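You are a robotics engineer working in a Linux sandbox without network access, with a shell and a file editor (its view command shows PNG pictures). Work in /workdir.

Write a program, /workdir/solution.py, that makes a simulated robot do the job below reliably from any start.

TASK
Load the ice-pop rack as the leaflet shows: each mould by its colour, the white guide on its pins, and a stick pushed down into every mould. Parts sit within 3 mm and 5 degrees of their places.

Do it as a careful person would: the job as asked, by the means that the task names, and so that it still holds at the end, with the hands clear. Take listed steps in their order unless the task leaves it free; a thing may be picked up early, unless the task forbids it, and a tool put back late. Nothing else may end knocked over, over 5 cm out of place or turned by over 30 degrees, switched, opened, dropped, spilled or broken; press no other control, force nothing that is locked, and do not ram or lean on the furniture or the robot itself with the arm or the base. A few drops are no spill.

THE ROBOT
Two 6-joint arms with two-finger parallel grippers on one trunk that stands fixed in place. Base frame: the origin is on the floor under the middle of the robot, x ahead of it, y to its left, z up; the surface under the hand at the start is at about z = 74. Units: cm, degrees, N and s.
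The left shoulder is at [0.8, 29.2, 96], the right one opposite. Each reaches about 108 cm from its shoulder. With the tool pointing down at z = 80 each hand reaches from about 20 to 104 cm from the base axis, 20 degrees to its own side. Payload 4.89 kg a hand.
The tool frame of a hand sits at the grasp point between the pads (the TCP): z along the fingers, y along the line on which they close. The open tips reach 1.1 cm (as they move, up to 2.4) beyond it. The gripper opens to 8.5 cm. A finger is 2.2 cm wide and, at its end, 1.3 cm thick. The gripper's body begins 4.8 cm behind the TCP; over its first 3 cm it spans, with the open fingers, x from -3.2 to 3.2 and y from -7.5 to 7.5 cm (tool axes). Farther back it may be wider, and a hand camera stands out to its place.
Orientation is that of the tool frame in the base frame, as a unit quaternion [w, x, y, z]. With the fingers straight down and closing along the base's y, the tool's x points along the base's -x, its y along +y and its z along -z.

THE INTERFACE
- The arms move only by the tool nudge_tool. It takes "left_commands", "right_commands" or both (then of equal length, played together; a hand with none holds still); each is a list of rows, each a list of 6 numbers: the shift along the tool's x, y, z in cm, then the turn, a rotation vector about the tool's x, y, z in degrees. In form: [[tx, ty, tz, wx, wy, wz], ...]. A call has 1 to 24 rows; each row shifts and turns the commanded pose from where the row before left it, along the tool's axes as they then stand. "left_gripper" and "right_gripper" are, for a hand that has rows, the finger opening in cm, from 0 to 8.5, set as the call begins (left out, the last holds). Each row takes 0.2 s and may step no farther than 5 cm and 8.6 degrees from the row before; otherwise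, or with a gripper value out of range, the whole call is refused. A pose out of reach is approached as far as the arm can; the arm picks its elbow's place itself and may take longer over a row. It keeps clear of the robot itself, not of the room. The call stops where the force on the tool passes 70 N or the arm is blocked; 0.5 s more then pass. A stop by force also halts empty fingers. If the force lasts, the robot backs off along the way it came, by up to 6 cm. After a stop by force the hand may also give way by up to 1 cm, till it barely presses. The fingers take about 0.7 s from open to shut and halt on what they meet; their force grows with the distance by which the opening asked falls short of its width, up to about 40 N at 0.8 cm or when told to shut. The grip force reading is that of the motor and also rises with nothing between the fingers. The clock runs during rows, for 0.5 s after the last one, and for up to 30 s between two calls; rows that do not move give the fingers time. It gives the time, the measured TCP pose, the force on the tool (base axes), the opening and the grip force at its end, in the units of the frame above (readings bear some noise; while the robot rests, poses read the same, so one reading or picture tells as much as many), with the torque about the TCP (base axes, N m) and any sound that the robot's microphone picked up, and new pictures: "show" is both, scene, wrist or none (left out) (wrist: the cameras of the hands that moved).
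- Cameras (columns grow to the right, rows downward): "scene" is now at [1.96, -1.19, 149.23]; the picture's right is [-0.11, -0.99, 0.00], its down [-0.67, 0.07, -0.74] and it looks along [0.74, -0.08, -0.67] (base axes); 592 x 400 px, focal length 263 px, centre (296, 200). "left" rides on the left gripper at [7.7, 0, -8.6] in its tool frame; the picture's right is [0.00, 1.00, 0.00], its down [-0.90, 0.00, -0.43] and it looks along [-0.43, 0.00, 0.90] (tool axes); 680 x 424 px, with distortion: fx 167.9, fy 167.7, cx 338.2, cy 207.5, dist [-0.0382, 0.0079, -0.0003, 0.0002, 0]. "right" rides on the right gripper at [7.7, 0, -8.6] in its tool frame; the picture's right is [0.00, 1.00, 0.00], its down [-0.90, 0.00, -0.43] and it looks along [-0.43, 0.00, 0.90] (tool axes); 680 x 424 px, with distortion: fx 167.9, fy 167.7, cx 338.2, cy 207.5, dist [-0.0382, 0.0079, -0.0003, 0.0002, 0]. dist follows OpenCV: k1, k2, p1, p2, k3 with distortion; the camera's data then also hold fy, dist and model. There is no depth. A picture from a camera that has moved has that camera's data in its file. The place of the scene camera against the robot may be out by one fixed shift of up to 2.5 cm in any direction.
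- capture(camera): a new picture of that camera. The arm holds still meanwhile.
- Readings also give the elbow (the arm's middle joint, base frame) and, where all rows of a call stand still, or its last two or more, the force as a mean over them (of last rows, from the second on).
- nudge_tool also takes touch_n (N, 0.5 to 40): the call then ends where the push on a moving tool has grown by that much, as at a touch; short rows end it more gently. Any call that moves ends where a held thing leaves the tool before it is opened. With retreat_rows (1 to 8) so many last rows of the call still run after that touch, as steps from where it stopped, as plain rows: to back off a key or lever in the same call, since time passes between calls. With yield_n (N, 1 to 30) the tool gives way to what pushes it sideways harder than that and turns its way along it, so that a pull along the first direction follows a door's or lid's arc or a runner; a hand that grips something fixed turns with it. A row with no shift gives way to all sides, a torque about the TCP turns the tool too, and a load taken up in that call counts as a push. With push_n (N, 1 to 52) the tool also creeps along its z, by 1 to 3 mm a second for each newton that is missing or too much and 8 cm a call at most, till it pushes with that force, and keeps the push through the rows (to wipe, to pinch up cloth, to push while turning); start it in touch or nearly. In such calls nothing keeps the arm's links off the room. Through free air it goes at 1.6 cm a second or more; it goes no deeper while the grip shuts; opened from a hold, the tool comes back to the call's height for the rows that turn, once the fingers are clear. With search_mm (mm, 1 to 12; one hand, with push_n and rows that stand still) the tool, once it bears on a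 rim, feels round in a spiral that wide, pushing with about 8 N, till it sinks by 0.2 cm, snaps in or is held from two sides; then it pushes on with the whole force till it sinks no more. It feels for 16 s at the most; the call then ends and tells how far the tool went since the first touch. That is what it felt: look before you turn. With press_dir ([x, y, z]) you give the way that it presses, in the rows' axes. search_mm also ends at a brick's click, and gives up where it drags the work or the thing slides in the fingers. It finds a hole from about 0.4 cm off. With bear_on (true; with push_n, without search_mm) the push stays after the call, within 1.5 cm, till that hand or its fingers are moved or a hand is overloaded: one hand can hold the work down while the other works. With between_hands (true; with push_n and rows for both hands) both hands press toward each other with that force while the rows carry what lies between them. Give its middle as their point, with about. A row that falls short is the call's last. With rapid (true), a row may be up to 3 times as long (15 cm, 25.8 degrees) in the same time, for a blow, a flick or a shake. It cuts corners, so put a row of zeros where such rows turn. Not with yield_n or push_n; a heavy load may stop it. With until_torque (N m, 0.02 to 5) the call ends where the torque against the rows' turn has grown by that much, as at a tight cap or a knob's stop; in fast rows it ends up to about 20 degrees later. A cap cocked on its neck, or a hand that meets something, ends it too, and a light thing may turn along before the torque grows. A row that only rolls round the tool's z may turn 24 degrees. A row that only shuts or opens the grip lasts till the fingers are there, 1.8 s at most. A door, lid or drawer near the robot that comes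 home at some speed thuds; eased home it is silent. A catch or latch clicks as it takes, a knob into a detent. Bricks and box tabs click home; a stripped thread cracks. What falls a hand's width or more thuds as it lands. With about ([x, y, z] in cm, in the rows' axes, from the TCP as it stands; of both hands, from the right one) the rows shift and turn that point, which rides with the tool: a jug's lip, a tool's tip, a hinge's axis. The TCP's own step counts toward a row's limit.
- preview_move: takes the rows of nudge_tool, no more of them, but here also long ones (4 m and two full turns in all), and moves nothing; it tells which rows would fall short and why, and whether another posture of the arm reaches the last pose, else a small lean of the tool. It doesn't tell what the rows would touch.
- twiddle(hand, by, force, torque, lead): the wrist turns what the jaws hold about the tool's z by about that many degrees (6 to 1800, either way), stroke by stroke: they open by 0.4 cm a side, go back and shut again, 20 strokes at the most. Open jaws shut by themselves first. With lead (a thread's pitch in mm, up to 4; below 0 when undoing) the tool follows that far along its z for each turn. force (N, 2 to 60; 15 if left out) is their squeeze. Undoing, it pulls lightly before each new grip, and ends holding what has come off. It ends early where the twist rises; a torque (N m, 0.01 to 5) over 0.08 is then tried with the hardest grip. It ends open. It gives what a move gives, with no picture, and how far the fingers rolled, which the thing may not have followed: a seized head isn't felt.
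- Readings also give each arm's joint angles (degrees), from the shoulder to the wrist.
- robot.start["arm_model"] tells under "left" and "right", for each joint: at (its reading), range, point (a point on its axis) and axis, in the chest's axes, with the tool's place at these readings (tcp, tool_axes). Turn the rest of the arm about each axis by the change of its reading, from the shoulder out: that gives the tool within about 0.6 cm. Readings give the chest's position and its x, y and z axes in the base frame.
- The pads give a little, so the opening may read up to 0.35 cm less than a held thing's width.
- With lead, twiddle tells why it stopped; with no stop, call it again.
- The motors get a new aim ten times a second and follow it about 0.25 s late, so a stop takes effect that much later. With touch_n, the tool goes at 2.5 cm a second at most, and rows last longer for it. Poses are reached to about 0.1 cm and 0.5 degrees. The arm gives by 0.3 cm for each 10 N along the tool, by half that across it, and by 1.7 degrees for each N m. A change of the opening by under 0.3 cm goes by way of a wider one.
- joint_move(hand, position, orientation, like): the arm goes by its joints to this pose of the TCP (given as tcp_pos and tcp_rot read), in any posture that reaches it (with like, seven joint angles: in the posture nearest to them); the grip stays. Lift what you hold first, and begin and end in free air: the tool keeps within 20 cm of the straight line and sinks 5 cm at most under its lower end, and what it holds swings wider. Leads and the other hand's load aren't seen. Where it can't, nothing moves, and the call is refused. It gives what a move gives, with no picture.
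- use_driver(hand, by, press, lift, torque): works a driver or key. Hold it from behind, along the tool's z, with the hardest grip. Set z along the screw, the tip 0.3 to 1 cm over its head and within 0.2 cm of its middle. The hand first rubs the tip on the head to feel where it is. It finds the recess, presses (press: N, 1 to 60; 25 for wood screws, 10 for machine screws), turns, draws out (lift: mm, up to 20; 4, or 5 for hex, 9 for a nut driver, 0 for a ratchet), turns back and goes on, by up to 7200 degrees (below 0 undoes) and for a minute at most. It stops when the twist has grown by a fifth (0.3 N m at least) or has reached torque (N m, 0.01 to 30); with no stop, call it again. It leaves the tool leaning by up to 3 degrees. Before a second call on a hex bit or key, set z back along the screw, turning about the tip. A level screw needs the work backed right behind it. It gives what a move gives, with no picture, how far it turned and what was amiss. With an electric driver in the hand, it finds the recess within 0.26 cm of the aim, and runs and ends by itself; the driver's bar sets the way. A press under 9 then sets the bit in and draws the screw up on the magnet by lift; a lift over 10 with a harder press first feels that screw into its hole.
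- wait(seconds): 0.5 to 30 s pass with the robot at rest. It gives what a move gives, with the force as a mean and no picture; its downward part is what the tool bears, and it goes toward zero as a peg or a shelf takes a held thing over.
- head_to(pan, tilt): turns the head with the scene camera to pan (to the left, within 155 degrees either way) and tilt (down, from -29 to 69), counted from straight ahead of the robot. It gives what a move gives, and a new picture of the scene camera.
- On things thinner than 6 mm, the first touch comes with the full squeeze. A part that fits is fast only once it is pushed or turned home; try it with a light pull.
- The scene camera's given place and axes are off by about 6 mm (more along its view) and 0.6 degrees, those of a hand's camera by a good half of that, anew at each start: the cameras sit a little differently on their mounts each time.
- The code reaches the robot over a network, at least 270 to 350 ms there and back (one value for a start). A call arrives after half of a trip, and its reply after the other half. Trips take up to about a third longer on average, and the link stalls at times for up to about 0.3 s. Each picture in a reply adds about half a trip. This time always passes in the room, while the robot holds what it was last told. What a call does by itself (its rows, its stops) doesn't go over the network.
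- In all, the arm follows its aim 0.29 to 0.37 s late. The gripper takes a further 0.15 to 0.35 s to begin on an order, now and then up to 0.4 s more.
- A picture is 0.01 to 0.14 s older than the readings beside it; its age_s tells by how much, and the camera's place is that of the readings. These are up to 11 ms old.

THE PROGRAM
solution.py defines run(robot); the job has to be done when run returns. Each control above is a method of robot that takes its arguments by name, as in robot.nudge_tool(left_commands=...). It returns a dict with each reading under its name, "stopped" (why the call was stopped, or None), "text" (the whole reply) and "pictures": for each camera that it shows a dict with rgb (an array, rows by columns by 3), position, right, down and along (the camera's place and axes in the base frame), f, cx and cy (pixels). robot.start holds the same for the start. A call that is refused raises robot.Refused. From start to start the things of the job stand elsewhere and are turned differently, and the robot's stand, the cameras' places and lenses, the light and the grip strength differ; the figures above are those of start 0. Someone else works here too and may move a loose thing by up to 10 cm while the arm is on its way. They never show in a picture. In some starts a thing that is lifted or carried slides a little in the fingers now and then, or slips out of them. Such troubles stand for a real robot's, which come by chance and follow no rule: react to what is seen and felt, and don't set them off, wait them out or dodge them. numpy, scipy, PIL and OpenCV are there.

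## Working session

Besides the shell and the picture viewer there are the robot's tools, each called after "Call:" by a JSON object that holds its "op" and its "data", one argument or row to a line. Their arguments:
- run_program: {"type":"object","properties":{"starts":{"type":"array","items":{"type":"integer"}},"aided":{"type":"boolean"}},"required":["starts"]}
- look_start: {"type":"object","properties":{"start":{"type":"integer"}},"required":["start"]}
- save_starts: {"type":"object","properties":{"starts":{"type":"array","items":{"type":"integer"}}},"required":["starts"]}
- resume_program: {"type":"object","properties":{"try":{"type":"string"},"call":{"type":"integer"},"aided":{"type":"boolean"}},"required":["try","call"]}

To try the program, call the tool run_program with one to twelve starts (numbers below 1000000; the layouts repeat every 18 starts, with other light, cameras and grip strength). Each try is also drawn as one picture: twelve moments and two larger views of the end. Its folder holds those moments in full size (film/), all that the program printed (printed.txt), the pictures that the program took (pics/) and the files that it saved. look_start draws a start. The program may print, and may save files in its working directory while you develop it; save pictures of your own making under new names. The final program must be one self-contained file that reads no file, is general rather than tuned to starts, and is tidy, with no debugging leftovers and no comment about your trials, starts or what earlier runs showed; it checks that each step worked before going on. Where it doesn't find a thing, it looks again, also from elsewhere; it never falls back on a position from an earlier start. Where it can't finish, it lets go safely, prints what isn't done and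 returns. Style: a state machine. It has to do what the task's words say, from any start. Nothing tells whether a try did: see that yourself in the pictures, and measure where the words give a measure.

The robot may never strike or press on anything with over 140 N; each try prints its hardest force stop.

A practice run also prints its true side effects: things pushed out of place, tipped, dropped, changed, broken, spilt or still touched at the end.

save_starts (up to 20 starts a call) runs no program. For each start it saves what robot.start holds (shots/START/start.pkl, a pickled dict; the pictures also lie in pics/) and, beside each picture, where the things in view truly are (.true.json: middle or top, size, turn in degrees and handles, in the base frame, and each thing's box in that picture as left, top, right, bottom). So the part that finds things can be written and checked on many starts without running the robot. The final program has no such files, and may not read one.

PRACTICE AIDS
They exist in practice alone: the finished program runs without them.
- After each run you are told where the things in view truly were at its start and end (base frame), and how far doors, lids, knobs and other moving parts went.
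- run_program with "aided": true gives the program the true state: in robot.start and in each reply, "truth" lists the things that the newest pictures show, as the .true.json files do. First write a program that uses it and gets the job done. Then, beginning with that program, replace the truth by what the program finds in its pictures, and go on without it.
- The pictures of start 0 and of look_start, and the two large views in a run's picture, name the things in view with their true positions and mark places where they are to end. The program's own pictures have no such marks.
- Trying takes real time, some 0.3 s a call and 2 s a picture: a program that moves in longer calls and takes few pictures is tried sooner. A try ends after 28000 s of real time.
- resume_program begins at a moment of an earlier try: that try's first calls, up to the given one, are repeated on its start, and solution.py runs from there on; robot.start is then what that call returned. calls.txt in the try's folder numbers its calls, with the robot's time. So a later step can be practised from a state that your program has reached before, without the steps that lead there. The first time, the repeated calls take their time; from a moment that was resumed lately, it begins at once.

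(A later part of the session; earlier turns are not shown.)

View /tmp/a0.png

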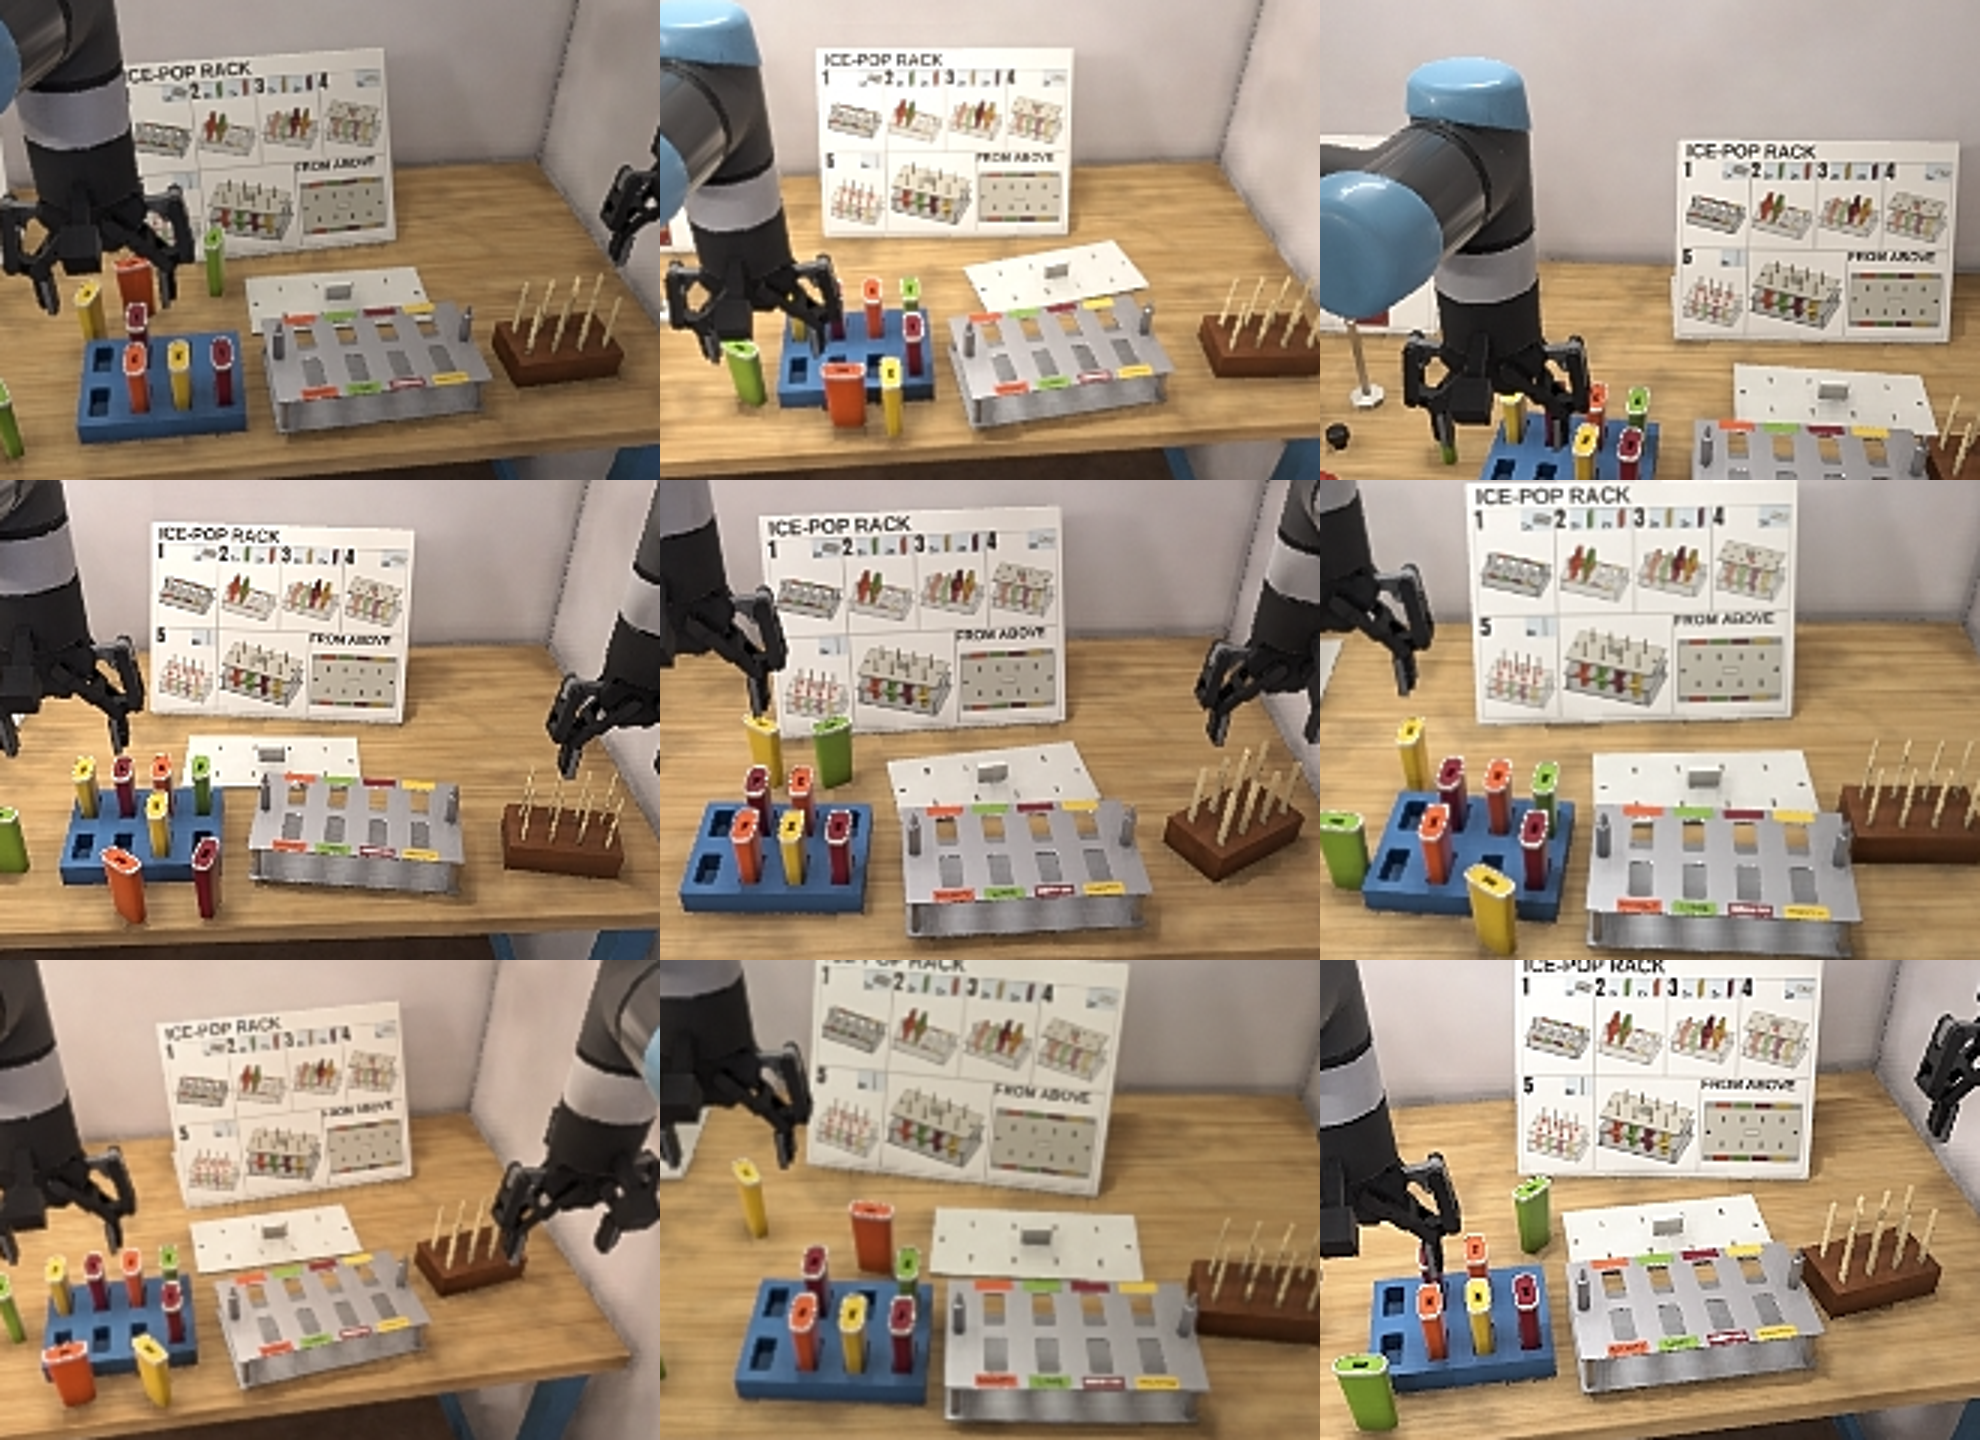

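View /tmp/a1.png

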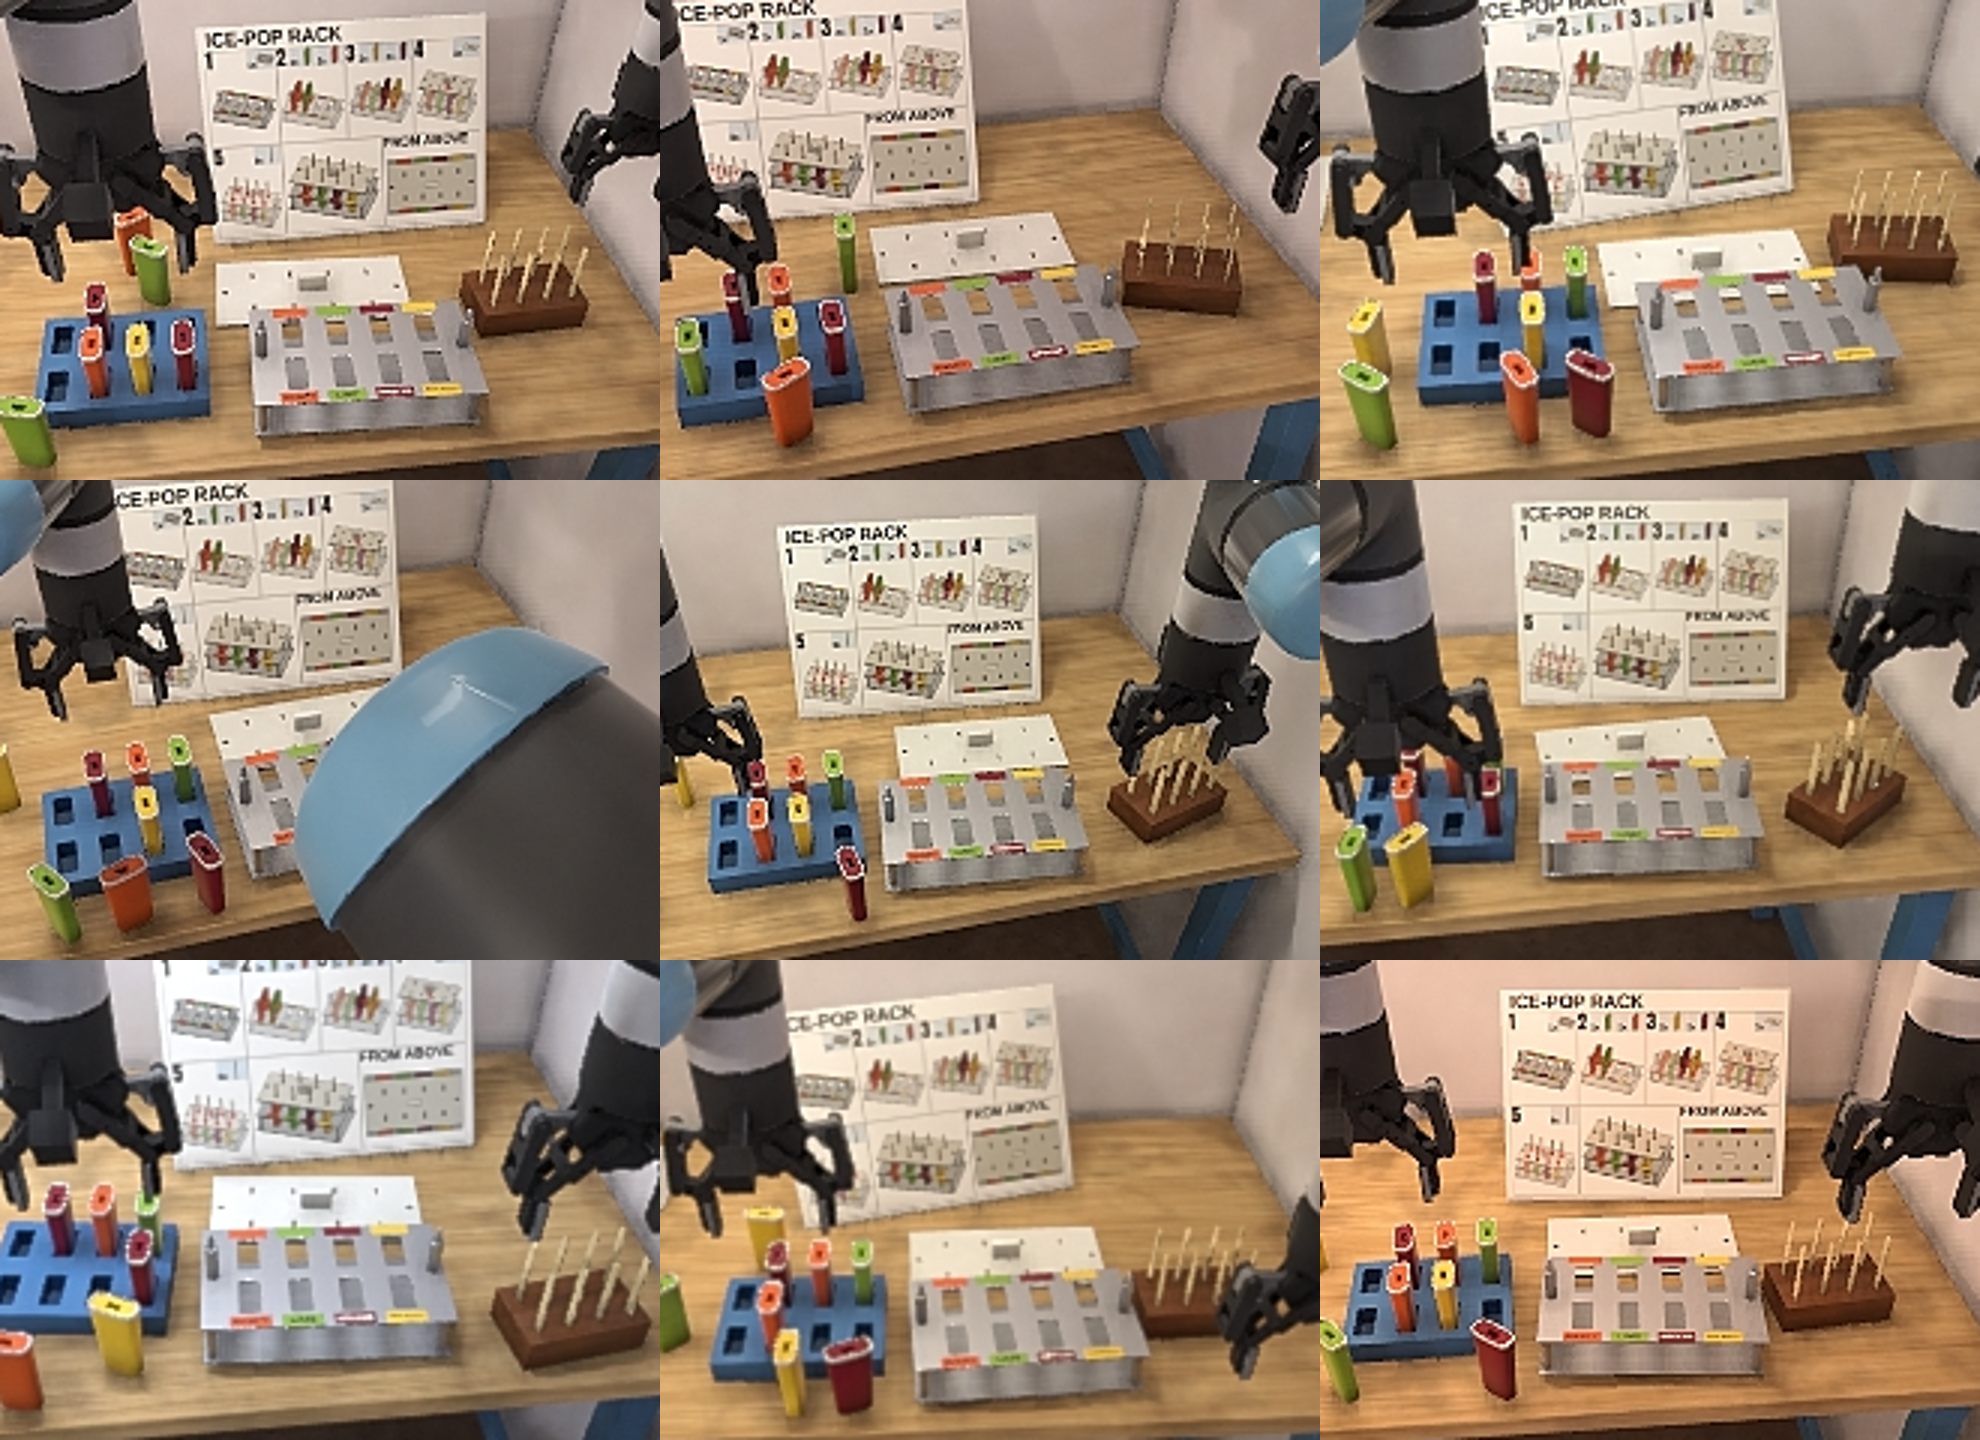

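```bash
cd /workdir; cat > solution.py <<'E'
import numpy as np, pickle, time
from scipy.spatial.transform import Rotation as Rot
def quat(q): return Rot.from_quat([q[1],q[2],q[3],q[0]]).as_matrix()
DOWN=np.diag([-1.,1,-1])
def ori(yaw=0,tilt=0,roll=0):
    return Rot.from_euler('z',yaw,degrees=True).as_matrix()@Rot.from_euler('y',-tilt,degrees=True).as_matrix()@Rot.from_euler('x',roll,degrees=True).as_matrix()@DOWN
class B:
    def __init__(s,robot): s.r=robot; s.last=robot.start; s.log=[]
    def pose(s,h): return np.array(s.last[h+'_tcp_pos']),quat(s.last[h+'_tcp_rot'])
    def move(s,h,p,R,show='none',**kw):
        p0,R0=s.pose(h); p=np.array(p,float)
        rv=Rot.from_matrix(R0.T@R).as_rotvec()
        n=int(max(1,np.ceil(np.linalg.norm(p-p0)/4),np.ceil(np.degrees(np.linalg.norm(rv))/8)))
        rows=[]
        for i in range(n):
            Ri=R0@Rot.from_rotvec(rv*i/n).as_matrix()
            rows.append(list(Ri.T@(p-p0)/n)+list(np.degrees(rv)/n))
        rows=[[float(x) for x in r] for r in rows]+[[0]*6]
        while rows:
            t=time.time()
            s.last=s.r.nudge_tool(**{h+'_commands':rows[:24]},show=show if len(rows)<=24 else 'none',**kw); rows=rows[24:]
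        p1,R1=s.pose(h)
        print(h,np.round(p,2),'err',np.round(p1-p,2),np.round(Rot.from_matrix(R1@R.T).as_rotvec(degrees=True),2),s.last['stopped'],s.last['time'],s.last[h+'_joint angles'],round(time.time()-t,2))
        s.log.append(s.last)
def run(robot):
    b=B(robot)
    T={}
    for t in robot.start['truth']: T.setdefault(t['name'],[]).append(t)
    print(robot.start['truth'][:2])
    rack=np.array(T['ice-pop rack'][0]['centre']); guide=np.array(T['slotted stick guide'][0]['centre'])
    st=np.mean([t['centre'] for t in T['ice-pop stick']],0)
    b.move('left',[50,35,105],ori())
    b.move('right',[rack[0],rack[1],105],ori(),'wrist')
    print(b.last['text']); print(b.last.keys())
    for dx,dy,z,yaw,tilt in [(0,0,92,0,0),(4,0,90,0,-20),(0,7,90,0,-20),(0,-7,90,0,-20),(0,0,92,90,0),(0,-6,90,90,-10),(0,0,92,-90,0),(0,6,90,-90,-10),(-8,0,90,0,20),(-14,0,88,0,35)]:
        b.move('right',[rack[0]+dx,rack[1]+dy,z],ori(yaw,tilt),'wrist')
    b.move('right',[rack[0],rack[1],100],ori())
    for dx,dy,z,yaw,tilt in [(-3,0,93,0,0),(-3,0,90,0,-20),(-8,0,90,0,20),(0,0,90,-70,0),(0,0,90,-90,-20)]:
        b.move('right',[st[0]+dx,st[1]+dy,z],ori(yaw,tilt),'wrist')
    b.move('right',[rack[0],rack[1],100],ori())
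    for dx,dy,z,yaw,tilt in [(-3,0,92,0,0),(-2,0,86,0,0),(-2,0,90,90,0),(-2,-4,82,90,0),(-2,4,82,90,0),(-2,0,95,90,0)]:
        b.move('right',[guide[0]+dx,guide[1]+dy,z],ori(yaw,tilt),'wrist')
    b.move('right',[90,-8,100],ori(0,45),'wrist')
    b.move('right',[98,-8,97],ori(0,50),'wrist')
    b.move('right',[60,-40,105],ori(),'both')
    ms=[t for k in T for t in T[k] if 'mould' in k]
    c=np.mean([t['centre'] for t in ms],0)
    b.move('left',[c[0],c[1],105],ori(),'wrist')
    b.move('left',[c[0],c[1],92],ori(),'wrist')
    m=min(ms,key=lambda t:t['centre'][0]); print(m); c=m['centre']
    for dx,dy,z,yaw,tilt in [(0,0,90,0,0),(6,0,88,0,-20),(0,0,88,90,0),(0,0,88,-90,0),(-7,0,88,0,20)]:
        b.move('left',[c[0]+dx,c[1]+dy,z],ori(yaw,tilt),'wrist')
    b.move('left',[c[0],c[1],100],ori(),'wrist',left_gripper=3.5)
    b.move('left',[c[0],c[1],100],ori(),'both',left_gripper=0)
    pickle.dump(b.log,open('log.pkl','wb'))
E
```

```text
(no output)
```

Call:
{"op": "run_program", "data": {
  "starts": [16],
  "aided": true
}}

```text
start 16: the program ran to its end; ended at 81 s after 37 calls; force stops 0; side effects: none; picture: runs/003_start16/film.png
truly, at the start (base frame, cm): ice-pop rack middle [76.5, -12.2, 79.9], turned -88.0 degrees; mamey mould middle [84.9, 12.4, 79.2], turned -90.0 degrees; mamey mould middle [77.0, 17.6, 79.2], turned -90.0 degrees; lime mould middle [84.9, 7.2, 79.2], turned -90.0 degrees; lime mould middle [80.1, 31.4, 78.7], turned -139.0 degrees; hibiscus mould middle [85.0, 17.6, 79.2], turned -90.0 degrees; hibiscus mould middle [68.3, 8.2, 78.7], turned -161.0 degrees; pineapple mould middle [94.8, 20.5, 78.7], turned -12.0 degrees; pineapple mould middle [69.0, 15.0, 78.7], turned 89.0 degrees; slotted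 stick guide middle [95.0, -12.0, 75.7], turned -90.0 degrees; ice-pop stick middle [79.7, -29.4, 80.4], turned -89.0 degrees; ice-pop stick middle [84.7, -29.6, 80.4], turned -89.0 degrees; ice-pop stick middle [79.8, -33.0, 80.4], turned -89.0 degrees; ice-pop stick middle [84.8, -33.2, 80.4], turned -89.0 degrees; ice-pop stick middle [79.9, -36.6, 80.4], turned -89.0 degrees; ice-pop stick middle [84.9, -36.8, 80.4], turned -89.0 degrees
truly, at the end (base frame, cm): ice-pop rack middle [76.5, -12.2, 79.9], turned -88.0 degrees; mamey mould middle [84.9, 12.4, 79.2], turned -90.0 degrees; mamey mould middle [77.0, 17.6, 79.2], turned -90.0 degrees; lime mould middle [84.9, 7.2, 79.2], turned -90.0 degrees; lime mould middle [80.1, 31.4, 78.7], turned -139.0 degrees; hibiscus mould middle [85.0, 17.6, 79.2], turned -90.0 degrees; hibiscus mould middle [68.3, 8.2, 78.7], turned -161.0 degrees; pineapple mould middle [94.8, 20.5, 78.7], turned -12.0 degrees; pineapple mould middle [69.0, 15.0, 78.7], turned 89.0 degrees; slotted stick guide middle [95.0, -12.0, 75.7], turned -90.0 degrees; ice-pop stick middle [79.7, -29.4, 80.4], turned -89.0 degrees; ice-pop stick middle [84.7, -29.6, 80.4], turned -89.0 degrees; ice-pop stick middle [79.8, -33.0, 80.4], turned -89.0 degrees; ice-pop stick middle [84.8, -33.2, 80.4], turned -89.0 degrees; ice-pop stick middle [79.9, -36.6, 80.4], turned -89.0 degrees; ice-pop stick middle [84.9, -36.8, 80.4], turned -89.0 degrees
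 -12.2 100. ] err [-0.22 -2.24 -8.89] [   7.07   -8.79 -171.48] None 34.3 [13.3, 39.1, 0.0, 72.7, 115.6, 96.6, -175.0] 0.78
right [ 92. -12.  92.] err [-15.7   -2.34  -0.89] [   7.22   -8.77 -171.02] None 35.4 [13.4, 39.1, 0.0, 72.7, 115.6, 96.6, -175.5] 1.6
right [ 93. -12.  86.] err [-16.71  -2.23   5.11] [   7.22   -8.94 -171.01] None 36.7 [13.5, 39.2, 0.0, 72.6, 115.6, 96.6, -175.4] 1.65
right [ 93. -12.  90.] err [-1.57 -0.34  0.1 ] [-0.89  0.24  9.49] None 40.1 [10.9, 76.2, 0.0, 1.6, 77.6, 90.9, -88.6] 2.91
right [ 93. -16.  82.] err [ 0.12 -0.13 -0.08] [-0.   -0.16  0.16] None 42.0 [8.1, 73.3, 0.0, 19.7, 93.1, 90.1, -82.2] 1.88
right [93. -8. 82.] err [-0.27 -2.69  0.01] [ 0.08 -0.41 -0.16] None 43.6 [11.5, 82.3, 0.0, 1.2, 83.9, 90.0, -78.3] 1.83
right [ 93. -12.  95.] err [ -0.39   1.02 -10.97] [ 0.08 -0.57 -0.16] None 44.9 [11.3, 80.9, 0.0, 1.2, 82.6, 90.0, -78.4] 1.55
right [ 90.  -8. 100.] err [ 0.06 -0.03 -0.08] [0.21 0.23 0.09] None 48.7 [16.5, 46.0, 0.0, 67.0, 156.7, 101.3, 11.9] 2.94
right [98. -8. 97.] err [0.21 0.05 0.14] [-0.15  0.1   0.06] None 50.6 [15.3, 59.0, 0.0, 50.0, 157.8, 101.8, 9.8] 1.55
right [ 60. -40. 105.] err [-0.49  0.31 -0.21] [-0.11 -0.34  0.11] None 54.4 [-12.0, 4.9, 0.0, 99.0, 104.3, 90.0, -12.1] 3.55
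left [ 80.5   16.24 105.  ] err [ 0.02  0.39 -0.02] [0. 0. 0.] None 57.8 [9.0, 41.9, 0.0, 45.8, 87.7, 90.0, 9.0] 2.82
left [80.5  16.24 92.  ] err [ 0.09 -0.3  -0.07] [0. 0. 0.] None 59.8 [9.5, 44.8, 0.0, 59.9, 104.8, 90.0, 9.5] 2.0
{'name': 'hibiscus mould', 'centre': [68.3, 8.2, 78.7], 'size': [2.4, 5.2, 9.5], 'yaw': -161.0, 'tilt': 0, 'foot_top_z': [74.0, 83.5]}
left [68.3  8.2 90. ] err [-0.62  0.02 -0.05] [ 0.   -0.11  0.  ] None 61.8 [17.7, 34.0, 0.0, 81.9, 115.9, 90.0, 17.7] 1.88
left [74.3  8.2 88. ] err [ 0.13  0.12 -0.06] [-0.23 -0.08  0.04] None 63.7 [14.5, 54.5, 0.0, 45.4, 80.6, 85.0, 13.6] 1.99
left [68.3  8.2 88. ] err [ 0.29  0.01 -0.01] [ 0.24  0.08 -0.16] None 67.3 [17.6, 36.2, 0.0, 81.2, 117.3, 90.2, 107.5] 3.08
left [68.3  8.2 88. ] err [0.04 0.03 0.03] [-0.32  0.16  0.16] None 73.2 [17.5, 35.9, 0.0, 81.8, 117.6, 89.7, -72.4] 3.52
left [61.3  8.2 88. ] err [-0.05 -0.09  0.12] [ 0.   -0.51  0.  ] None 76.8 [22.5, 25.4, 0.0, 107.9, 152.3, 97.7, 21.2] 2.66
left [ 68.3   8.2 100. ] err [-0.29 -0.05  0.05] [ 0.23  0.23 -0.11] None 78.8 [17.7, 30.0, 0.0, 72.6, 102.3, 90.1, 17.6] 2.29
left [ 68.3   8.2 100. ] err [ 0.15 -0.06 -0.04] [ 0.23  0.23 -0.11] None 80.9 [17.7, 30.5, 0.0, 71.8, 102.1, 90.2, 17.5] 2.54
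```

```bash
ls /workdir/runs/*
```

```text
/workdir/runs/002_start1:
pics

/workdir/runs/003_start16:
calls.txt
film
film.png
log.pkl
pics
printed.txt
solution.py
```

```bash
cd /workdir/runs/003_start16; cut -c1-200 printed.txt | head -70; ls pics | tr '\n' ' '; head -5 calls.txt | cut -c1-300
```

```text
[{'name': 'ice-pop rack', 'centre': [76.5, -12.2, 79.9], 'size': [27.0, 16.0, 11.8], 'yaw': -88.0, 'tilt': 0, 'foot_top_z': [74.0, 85.8]}, {'name': 'mamey mould', 'centre': [84.9, 12.4, 79.2], 'size':
left [ 50.  35. 105.] err [ 0.1  -0.21  0.07] [-0.11  0.    0.  ] None 2.4 [-8.2, -7.5, 0.0, 110.6, 103.1, 89.9, -8.2] 1.32
right [ 76.5 -12.2 105. ] err [ 0.2   0.32 -0.32] [0. 0. 0.] None 5.3 [13.0, 38.5, 0.0, 52.0, 90.5, 90.0, 13.1] 2.76
time: 5.3
left_tcp_pos: [50.07, 34.8, 105.09]
left_tcp_rot: [0.0, 0.0, 1.0, 0.0]
left_contact_force: [0.0, -0.2, 0.3]
left_wrist_torque: [0.0, -0.01, -0.04]
left_opening: 8.51
left_gripper_force: 0.0
left_joint angles: [-8.2, -7.6, 0.0, 110.6, 103.0, 90.0, -8.2]
left_elbow: [0.72, 40.5, 137.99]
right_tcp_pos: [76.7, -11.88, 104.68]
right_tcp_rot: [0.0, 0.0, 1.0, 0.0]
right_contact_force: [0.1, -0.1, 0.5]
right_wrist_torque: [0.01, 0.01, -0.03]
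right_opening: 8.54
right_gripper_force: 0.0
right_joint angles: [13.0, 38.5, 0.0, 52.0, 90.5, 90.0, 13.1]
right_elbow: [31.69, -35.16, 129.36]
right joints allow a turn about the tool's z of: [160.0, -180.0]
chest position: [0.01, -0.03, 96.0]
chest axes: [[1.0, 0.0001, 0.0], [-0.0001, 1.0, 0.0001], [0.0, -0.0001, 1.0]]
head pan, tilt: [-3.3, 42.3]
dict_keys(['stopped', 'text', 'time', 'left_tcp_pos', 'left_tcp_rot', 'left_contact_force', 'left_wrist_torque', 'left_opening', 'left_gripper_force', 'left_joint angles', 'left_elbow', 'right_tcp_pos
right [ 76.5 -12.2  92. ] err [-0.18 -0.49  0.21] [0. 0. 0.] None 7.3 [12.5, 40.6, 0.0, 67.0, 107.6, 90.0, 12.5] 2.17
right [ 80.5 -12.2  90. ] err [0.19 0.18 0.04] [-0.11 -0.08  0.02] None 9.2 [11.1, 65.3, 0.0, 21.2, 66.9, 86.3, 10.5] 1.96
right [76.5 -5.2 90. ] err [-0.3   0.27 -0.07] [-0.11 -0.08  0.02] None 11.0 [16.4, 60.9, 0.0, 30.2, 71.8, 84.6, 15.5] 1.94
right [ 76.5 -19.2  90. ] err [ 0.05 -0.31  0.13] [ 0.32  0.04 -0.17] None 13.1 [6.4, 50.6, 0.0, 49.2, 79.9, 87.5, 6.1] 1.88
right [ 76.5 -12.2  92. ] err [ 0.05 -0.02 -0.03] [-0.16  0.    0.16] None 16.7 [12.8, 41.2, 0.0, 66.3, 107.5, 90.1, -77.4] 2.9
right [ 76.5 -18.2  90. ] err [-0.08  0.08 -0.1 ] [0.02 0.09 0.07] None 18.4 [11.6, 41.2, 0.0, 69.5, 108.7, 99.8, -78.4] 1.92
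right [ 76.5 -12.2  92. ] err [-0.02 -2.79 -0.87] [ -0.44  -7.17 -82.21] None 22.0 [12.5, 39.0, 0.0, 72.7, 115.3, 95.5, -175.3] 3.17
right [76.5 -6.2 90. ] err [-0.04 -8.69  1.1 ] [-8.640e+00  3.000e-02 -8.273e+01] None 23.2 [12.6, 39.1, 0.0, 72.6, 115.3, 95.5, -175.2] 1.92
right [ 68.5 -12.2  90. ] err [ 7.87 -2.58  1.13] [  36.39   -5.32 -167.7 ] None 24.5 [12.7, 39.0, 0.0, 72.7, 115.3, 95.5, -175.1] 1.88
right [ 62.5 -12.2  88. ] err [13.9  -2.48  3.13] [  57.51   -3.37 -160.74] None 25.8 [12.8, 39.0, 0.0, 72.7, 115.3, 95.5, -175.5] 1.75
right [ 76.5 -12.2 100. ] err [-0.11 -2.36 -8.9 ] [   6.54   -8.09 -171.54] None 27.0 [13.0, 39.2, 0.0, 72.3, 115.0, 96.0, -175.3] 0.8
right [ 79.3 -33.1  93. ] err [-3.02 18.55 -1.88] [   6.54   -8.09 -171.54] None 28.1 [13.0, 39.1, 0.0, 72.6, 115.1, 96.0, -175.3] 1.74
right [ 79.3 -33.1  90. ] err [-3.02 18.54  1.11] [ -23.64  -10.15 -171.  ] None 29.3 [13.0, 39.1, 0.0, 72.6, 115.1, 96.0, -175.3] 1.41
right [ 74.3 -33.1  90. ] err [ 1.99 18.65  1.11] [  35.91   -5.82 -167.13] None 30.6 [13.1, 39.2, 0.0, 72.4, 115.1, 96.0, -175.2] 1.44
right [ 82.3 -33.1  90. ] err [-6.02 18.66  1.12] [   0.57   -8.57 -101.67] None 31.8 [13.3, 39.1, 0.0, 72.7, 115.6, 96.6, -175.0] 1.56
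right [ 82.3 -33.1  90. ] err [-6.02 18.66  1.11] [-17.32   6.21 -82.28] None 33.1 [13.3, 39.1, 0.0, 72.7, 115.6, 96.6, -175.0] 1.59
right [ 76.5 -12.2 100. ] err [-0.22 -2.24 -8.89] [   7.07   -8.79 -171.48] None 34.3 [13.3, 39.1, 0.0, 72.7, 115.6, 96.6, -175.0] 0.78
right [ 92. -12.  92.] err [-15.7   -2.34  -0.89] [   7.22   -8.77 -171.02] None 35.4 [13.4, 39.1, 0.0, 72.7, 115.6, 96.6, -175.5] 1.6
right [ 93. -12.  86.] err [-16.71  -2.23   5.11] [   7.22   -8.94 -171.01] None 36.7 [13.5, 39.2, 0.0, 72.6, 115.6, 96.6, -175.4] 1.65
right [ 93. -12.  90.] err [-1.57 -0.34  0.1 ] [-0.89  0.24  9.49] None 40.1 [10.9, 76.2, 0.0, 1.6, 77.6, 90.9, -88.6] 2.91
right [ 93. -16.  82.] err [ 0.12 -0.13 -0.08] [-0.   -0.16  0.16] None 42.0 [8.1, 73.3, 0.0, 19.7, 93.1, 90.1, -82.2] 1.88
right [93. -8. 82.] err [-0.27 -2.69  0.01] [ 0.08 -0.41 -0.16] None 43.6 [11.5, 82.3, 0.0, 1.2, 83.9, 90.0, -78.3] 1.83
right [ 93. -12.  95.] err [ -0.39   1.02 -10.97] [ 0.08 -0.57 -0.16] None 44.9 [11.3, 80.9, 0.0, 1.2, 82.6, 90.0, -78.4] 1.55
right [ 90.  -8. 100.] err [ 0.06 -0.03 -0.08] [0.21 0.23 0.09] None 48.7 [16.5, 46.0, 0.0, 67.0, 156.7, 101.3, 11.9] 2.94
right [98. -8. 97.] err [0.21 0.05 0.14] [-0.15  0.1   0.06] None 50.6 [15.3, 59.0, 0.0, 50.0, 157.8, 101.8, 9.8] 1.55
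right [ 60. -40. 105.] err [-0.49  0.31 -0.21] [-0.11 -0.34  0.11] None 54.4 [-12.0, 4.9, 0.0, 99.0, 104.3, 90.0, -12.1] 3.55
left [ 80.5   16.24 105.  ] err [ 0.02  0.39 -0.02] [0. 0. 0.] None 57.8 [9.0, 41.9, 0.0, 45.8, 87.7, 90.0, 9.0] 2.82
left [80.5  16.24 92.  ] err [ 0.09 -0.3  -0.07] [0. 0. 0.] None 59.8 [9.5, 44.8, 0.0, 59.9, 104.8, 90.0, 9.5] 2.0
{'name': 'hibiscus mould', 'centre': [68.3, 8.2, 78.7], 'size': [2.4, 5.2, 9.5], 'yaw': -161.0, 'tilt': 0, 'foot_top_z': [74.0, 83.5]}
left [68.3  8.2 90. ] err [-0.62  0.02 -0.05] [ 0.   -0.11  0.  ] None 61.8 [17.7, 34.0, 0.0, 81.9, 115.9, 90.0, 17.7] 1.88
left [74.3  8.2 88. ] err [ 0.13  0.12 -0.06] [-0.23 -0.08  0.04] None 63.7 [14.5, 54.5, 0.0, 45.4, 80.6, 85.0, 13.6] 1.99
left [68.3  8.2 88. ] err [ 0.29  0.01 -0.01] [ 0.24  0.08 -0.16] None 67.3 [17.6, 36.2, 0.0, 81.2, 117.3, 90.2, 107.5] 3.08
left [68.3  8.2 88. ] err [0.04 0.03 0.03] [-0.32  0.16  0.16] None 73.2 [17.5, 35.9, 0.0, 81.8, 117.6, 89.7, -72.4] 3.52
left [61.3  8.2 88. ] err [-0.05 -0.09  0.12] [ 0.   -0.51  0.  ] None 76.8 [22.5, 25.4, 0.0, 107.9, 152.3, 97.7, 21.2] 2.66
left [ 68.3   8.2 100. ] err [-0.29 -0.05  0.05] [ 0.23  0.23 -0.11] None 78.8 [17.7, 30.0, 0.0, 72.6, 102.3, 90.1, 17.6] 2.29
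left [ 68.3   8.2 100. ] err [ 0.15 -0.06 -0.04] [ 0.23  0.23 -0.11] None 80.9 [17.7, 30.5, 0.0, 71.8, 102.1, 90.2, 17.5] 2.54
000_left.json 000_left.png 000_right.json 000_right.png 000_scene.json 000_scene.png 002_right.json 002_right.png 004_right.json 004_right.png 005_right.json 005_right.png 006_right.json 006_right.png 008_right.json 008_right.png 009_right.json 009_right.png 011_right.json 011_right.png 012_right.json 012_right.png 014_right.json 014_right.png 015_right.json 015_right.png 016_right.json 016_right.png 018_right.json 018_right.png 020_right.json 020_right.png 021_right.json 021_right.png 022_right.json 022_right.png 023_right.json 023_right.png 026_right.json 026_right.png 027_right.json 027_right.png 028_right.json 028_right.png 030_right.json 030_right.png 031_right.json 031_right.png 032_right.json 032_right.png 033_right.json 033_right.png 035_right.json 035_right.png 036_right.json 036_right.png 036_scene.json 036_scene.png 037_left.json 037_left.png 038_left.json 038_left.png 040_left.json 040_left.png 041_left.json 041_left.png 042_left.json 042_left.png 044_left.json 044_left.png 046_left.json 046_left.png 047_left.json 047_left.png 049_left.json 049_left.png 049_scene.json 049_scene.png 1 2.4 s nudge_tool
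2 5.3 s nudge_tool
3 7.3 s nudge_tool
4 9.2 s nudge_tool
5 11.0 s nudge_tool
```

```bash
cd /workdir; cat > up.py <<'E'
import sys
from PIL import Image
# up.py out scale file[:x0,y0,x1,y1] ...
out=sys.argv[1]; sc=float(sys.argv[2]); ims=[]
cols=2
for a in sys.argv[3:]:
    if a.startswith('c='): cols=int(a[2:]); continue
    f,*b=a.split(':'); im=Image.open(f).convert('RGB')
    if b: im=im.crop(tuple(map(int,b[0].split(','))))
    ims.append(im.resize((int(im.width*sc),int(im.height*sc)),Image.BICUBIC))
w=max(i.width for i in ims); h=max(i.height for i in ims); cols=min(cols,len(ims))
W=Image.new('RGB',(w*cols,h*((len(ims)+cols-1)//cols)))
for k,i in enumerate(ims): W.paste(i,((k%cols)*w,(k//cols)*h))
W.save(out)
E
P=runs/003_start16/pics; python3 up.py /tmp/a.png 1.4 $P/002_right.png $P/004_right.png $P/005_right.png $P/009_right.png $P/032_right.png $P/033_right.png; python3 up.py /tmp/b.png 1.4 $P/037_left.png $P/038_left.png $P/040_left.png $P/042_left.png $P/047_left.png $P/049_left.png
```

```text
(no output)
```

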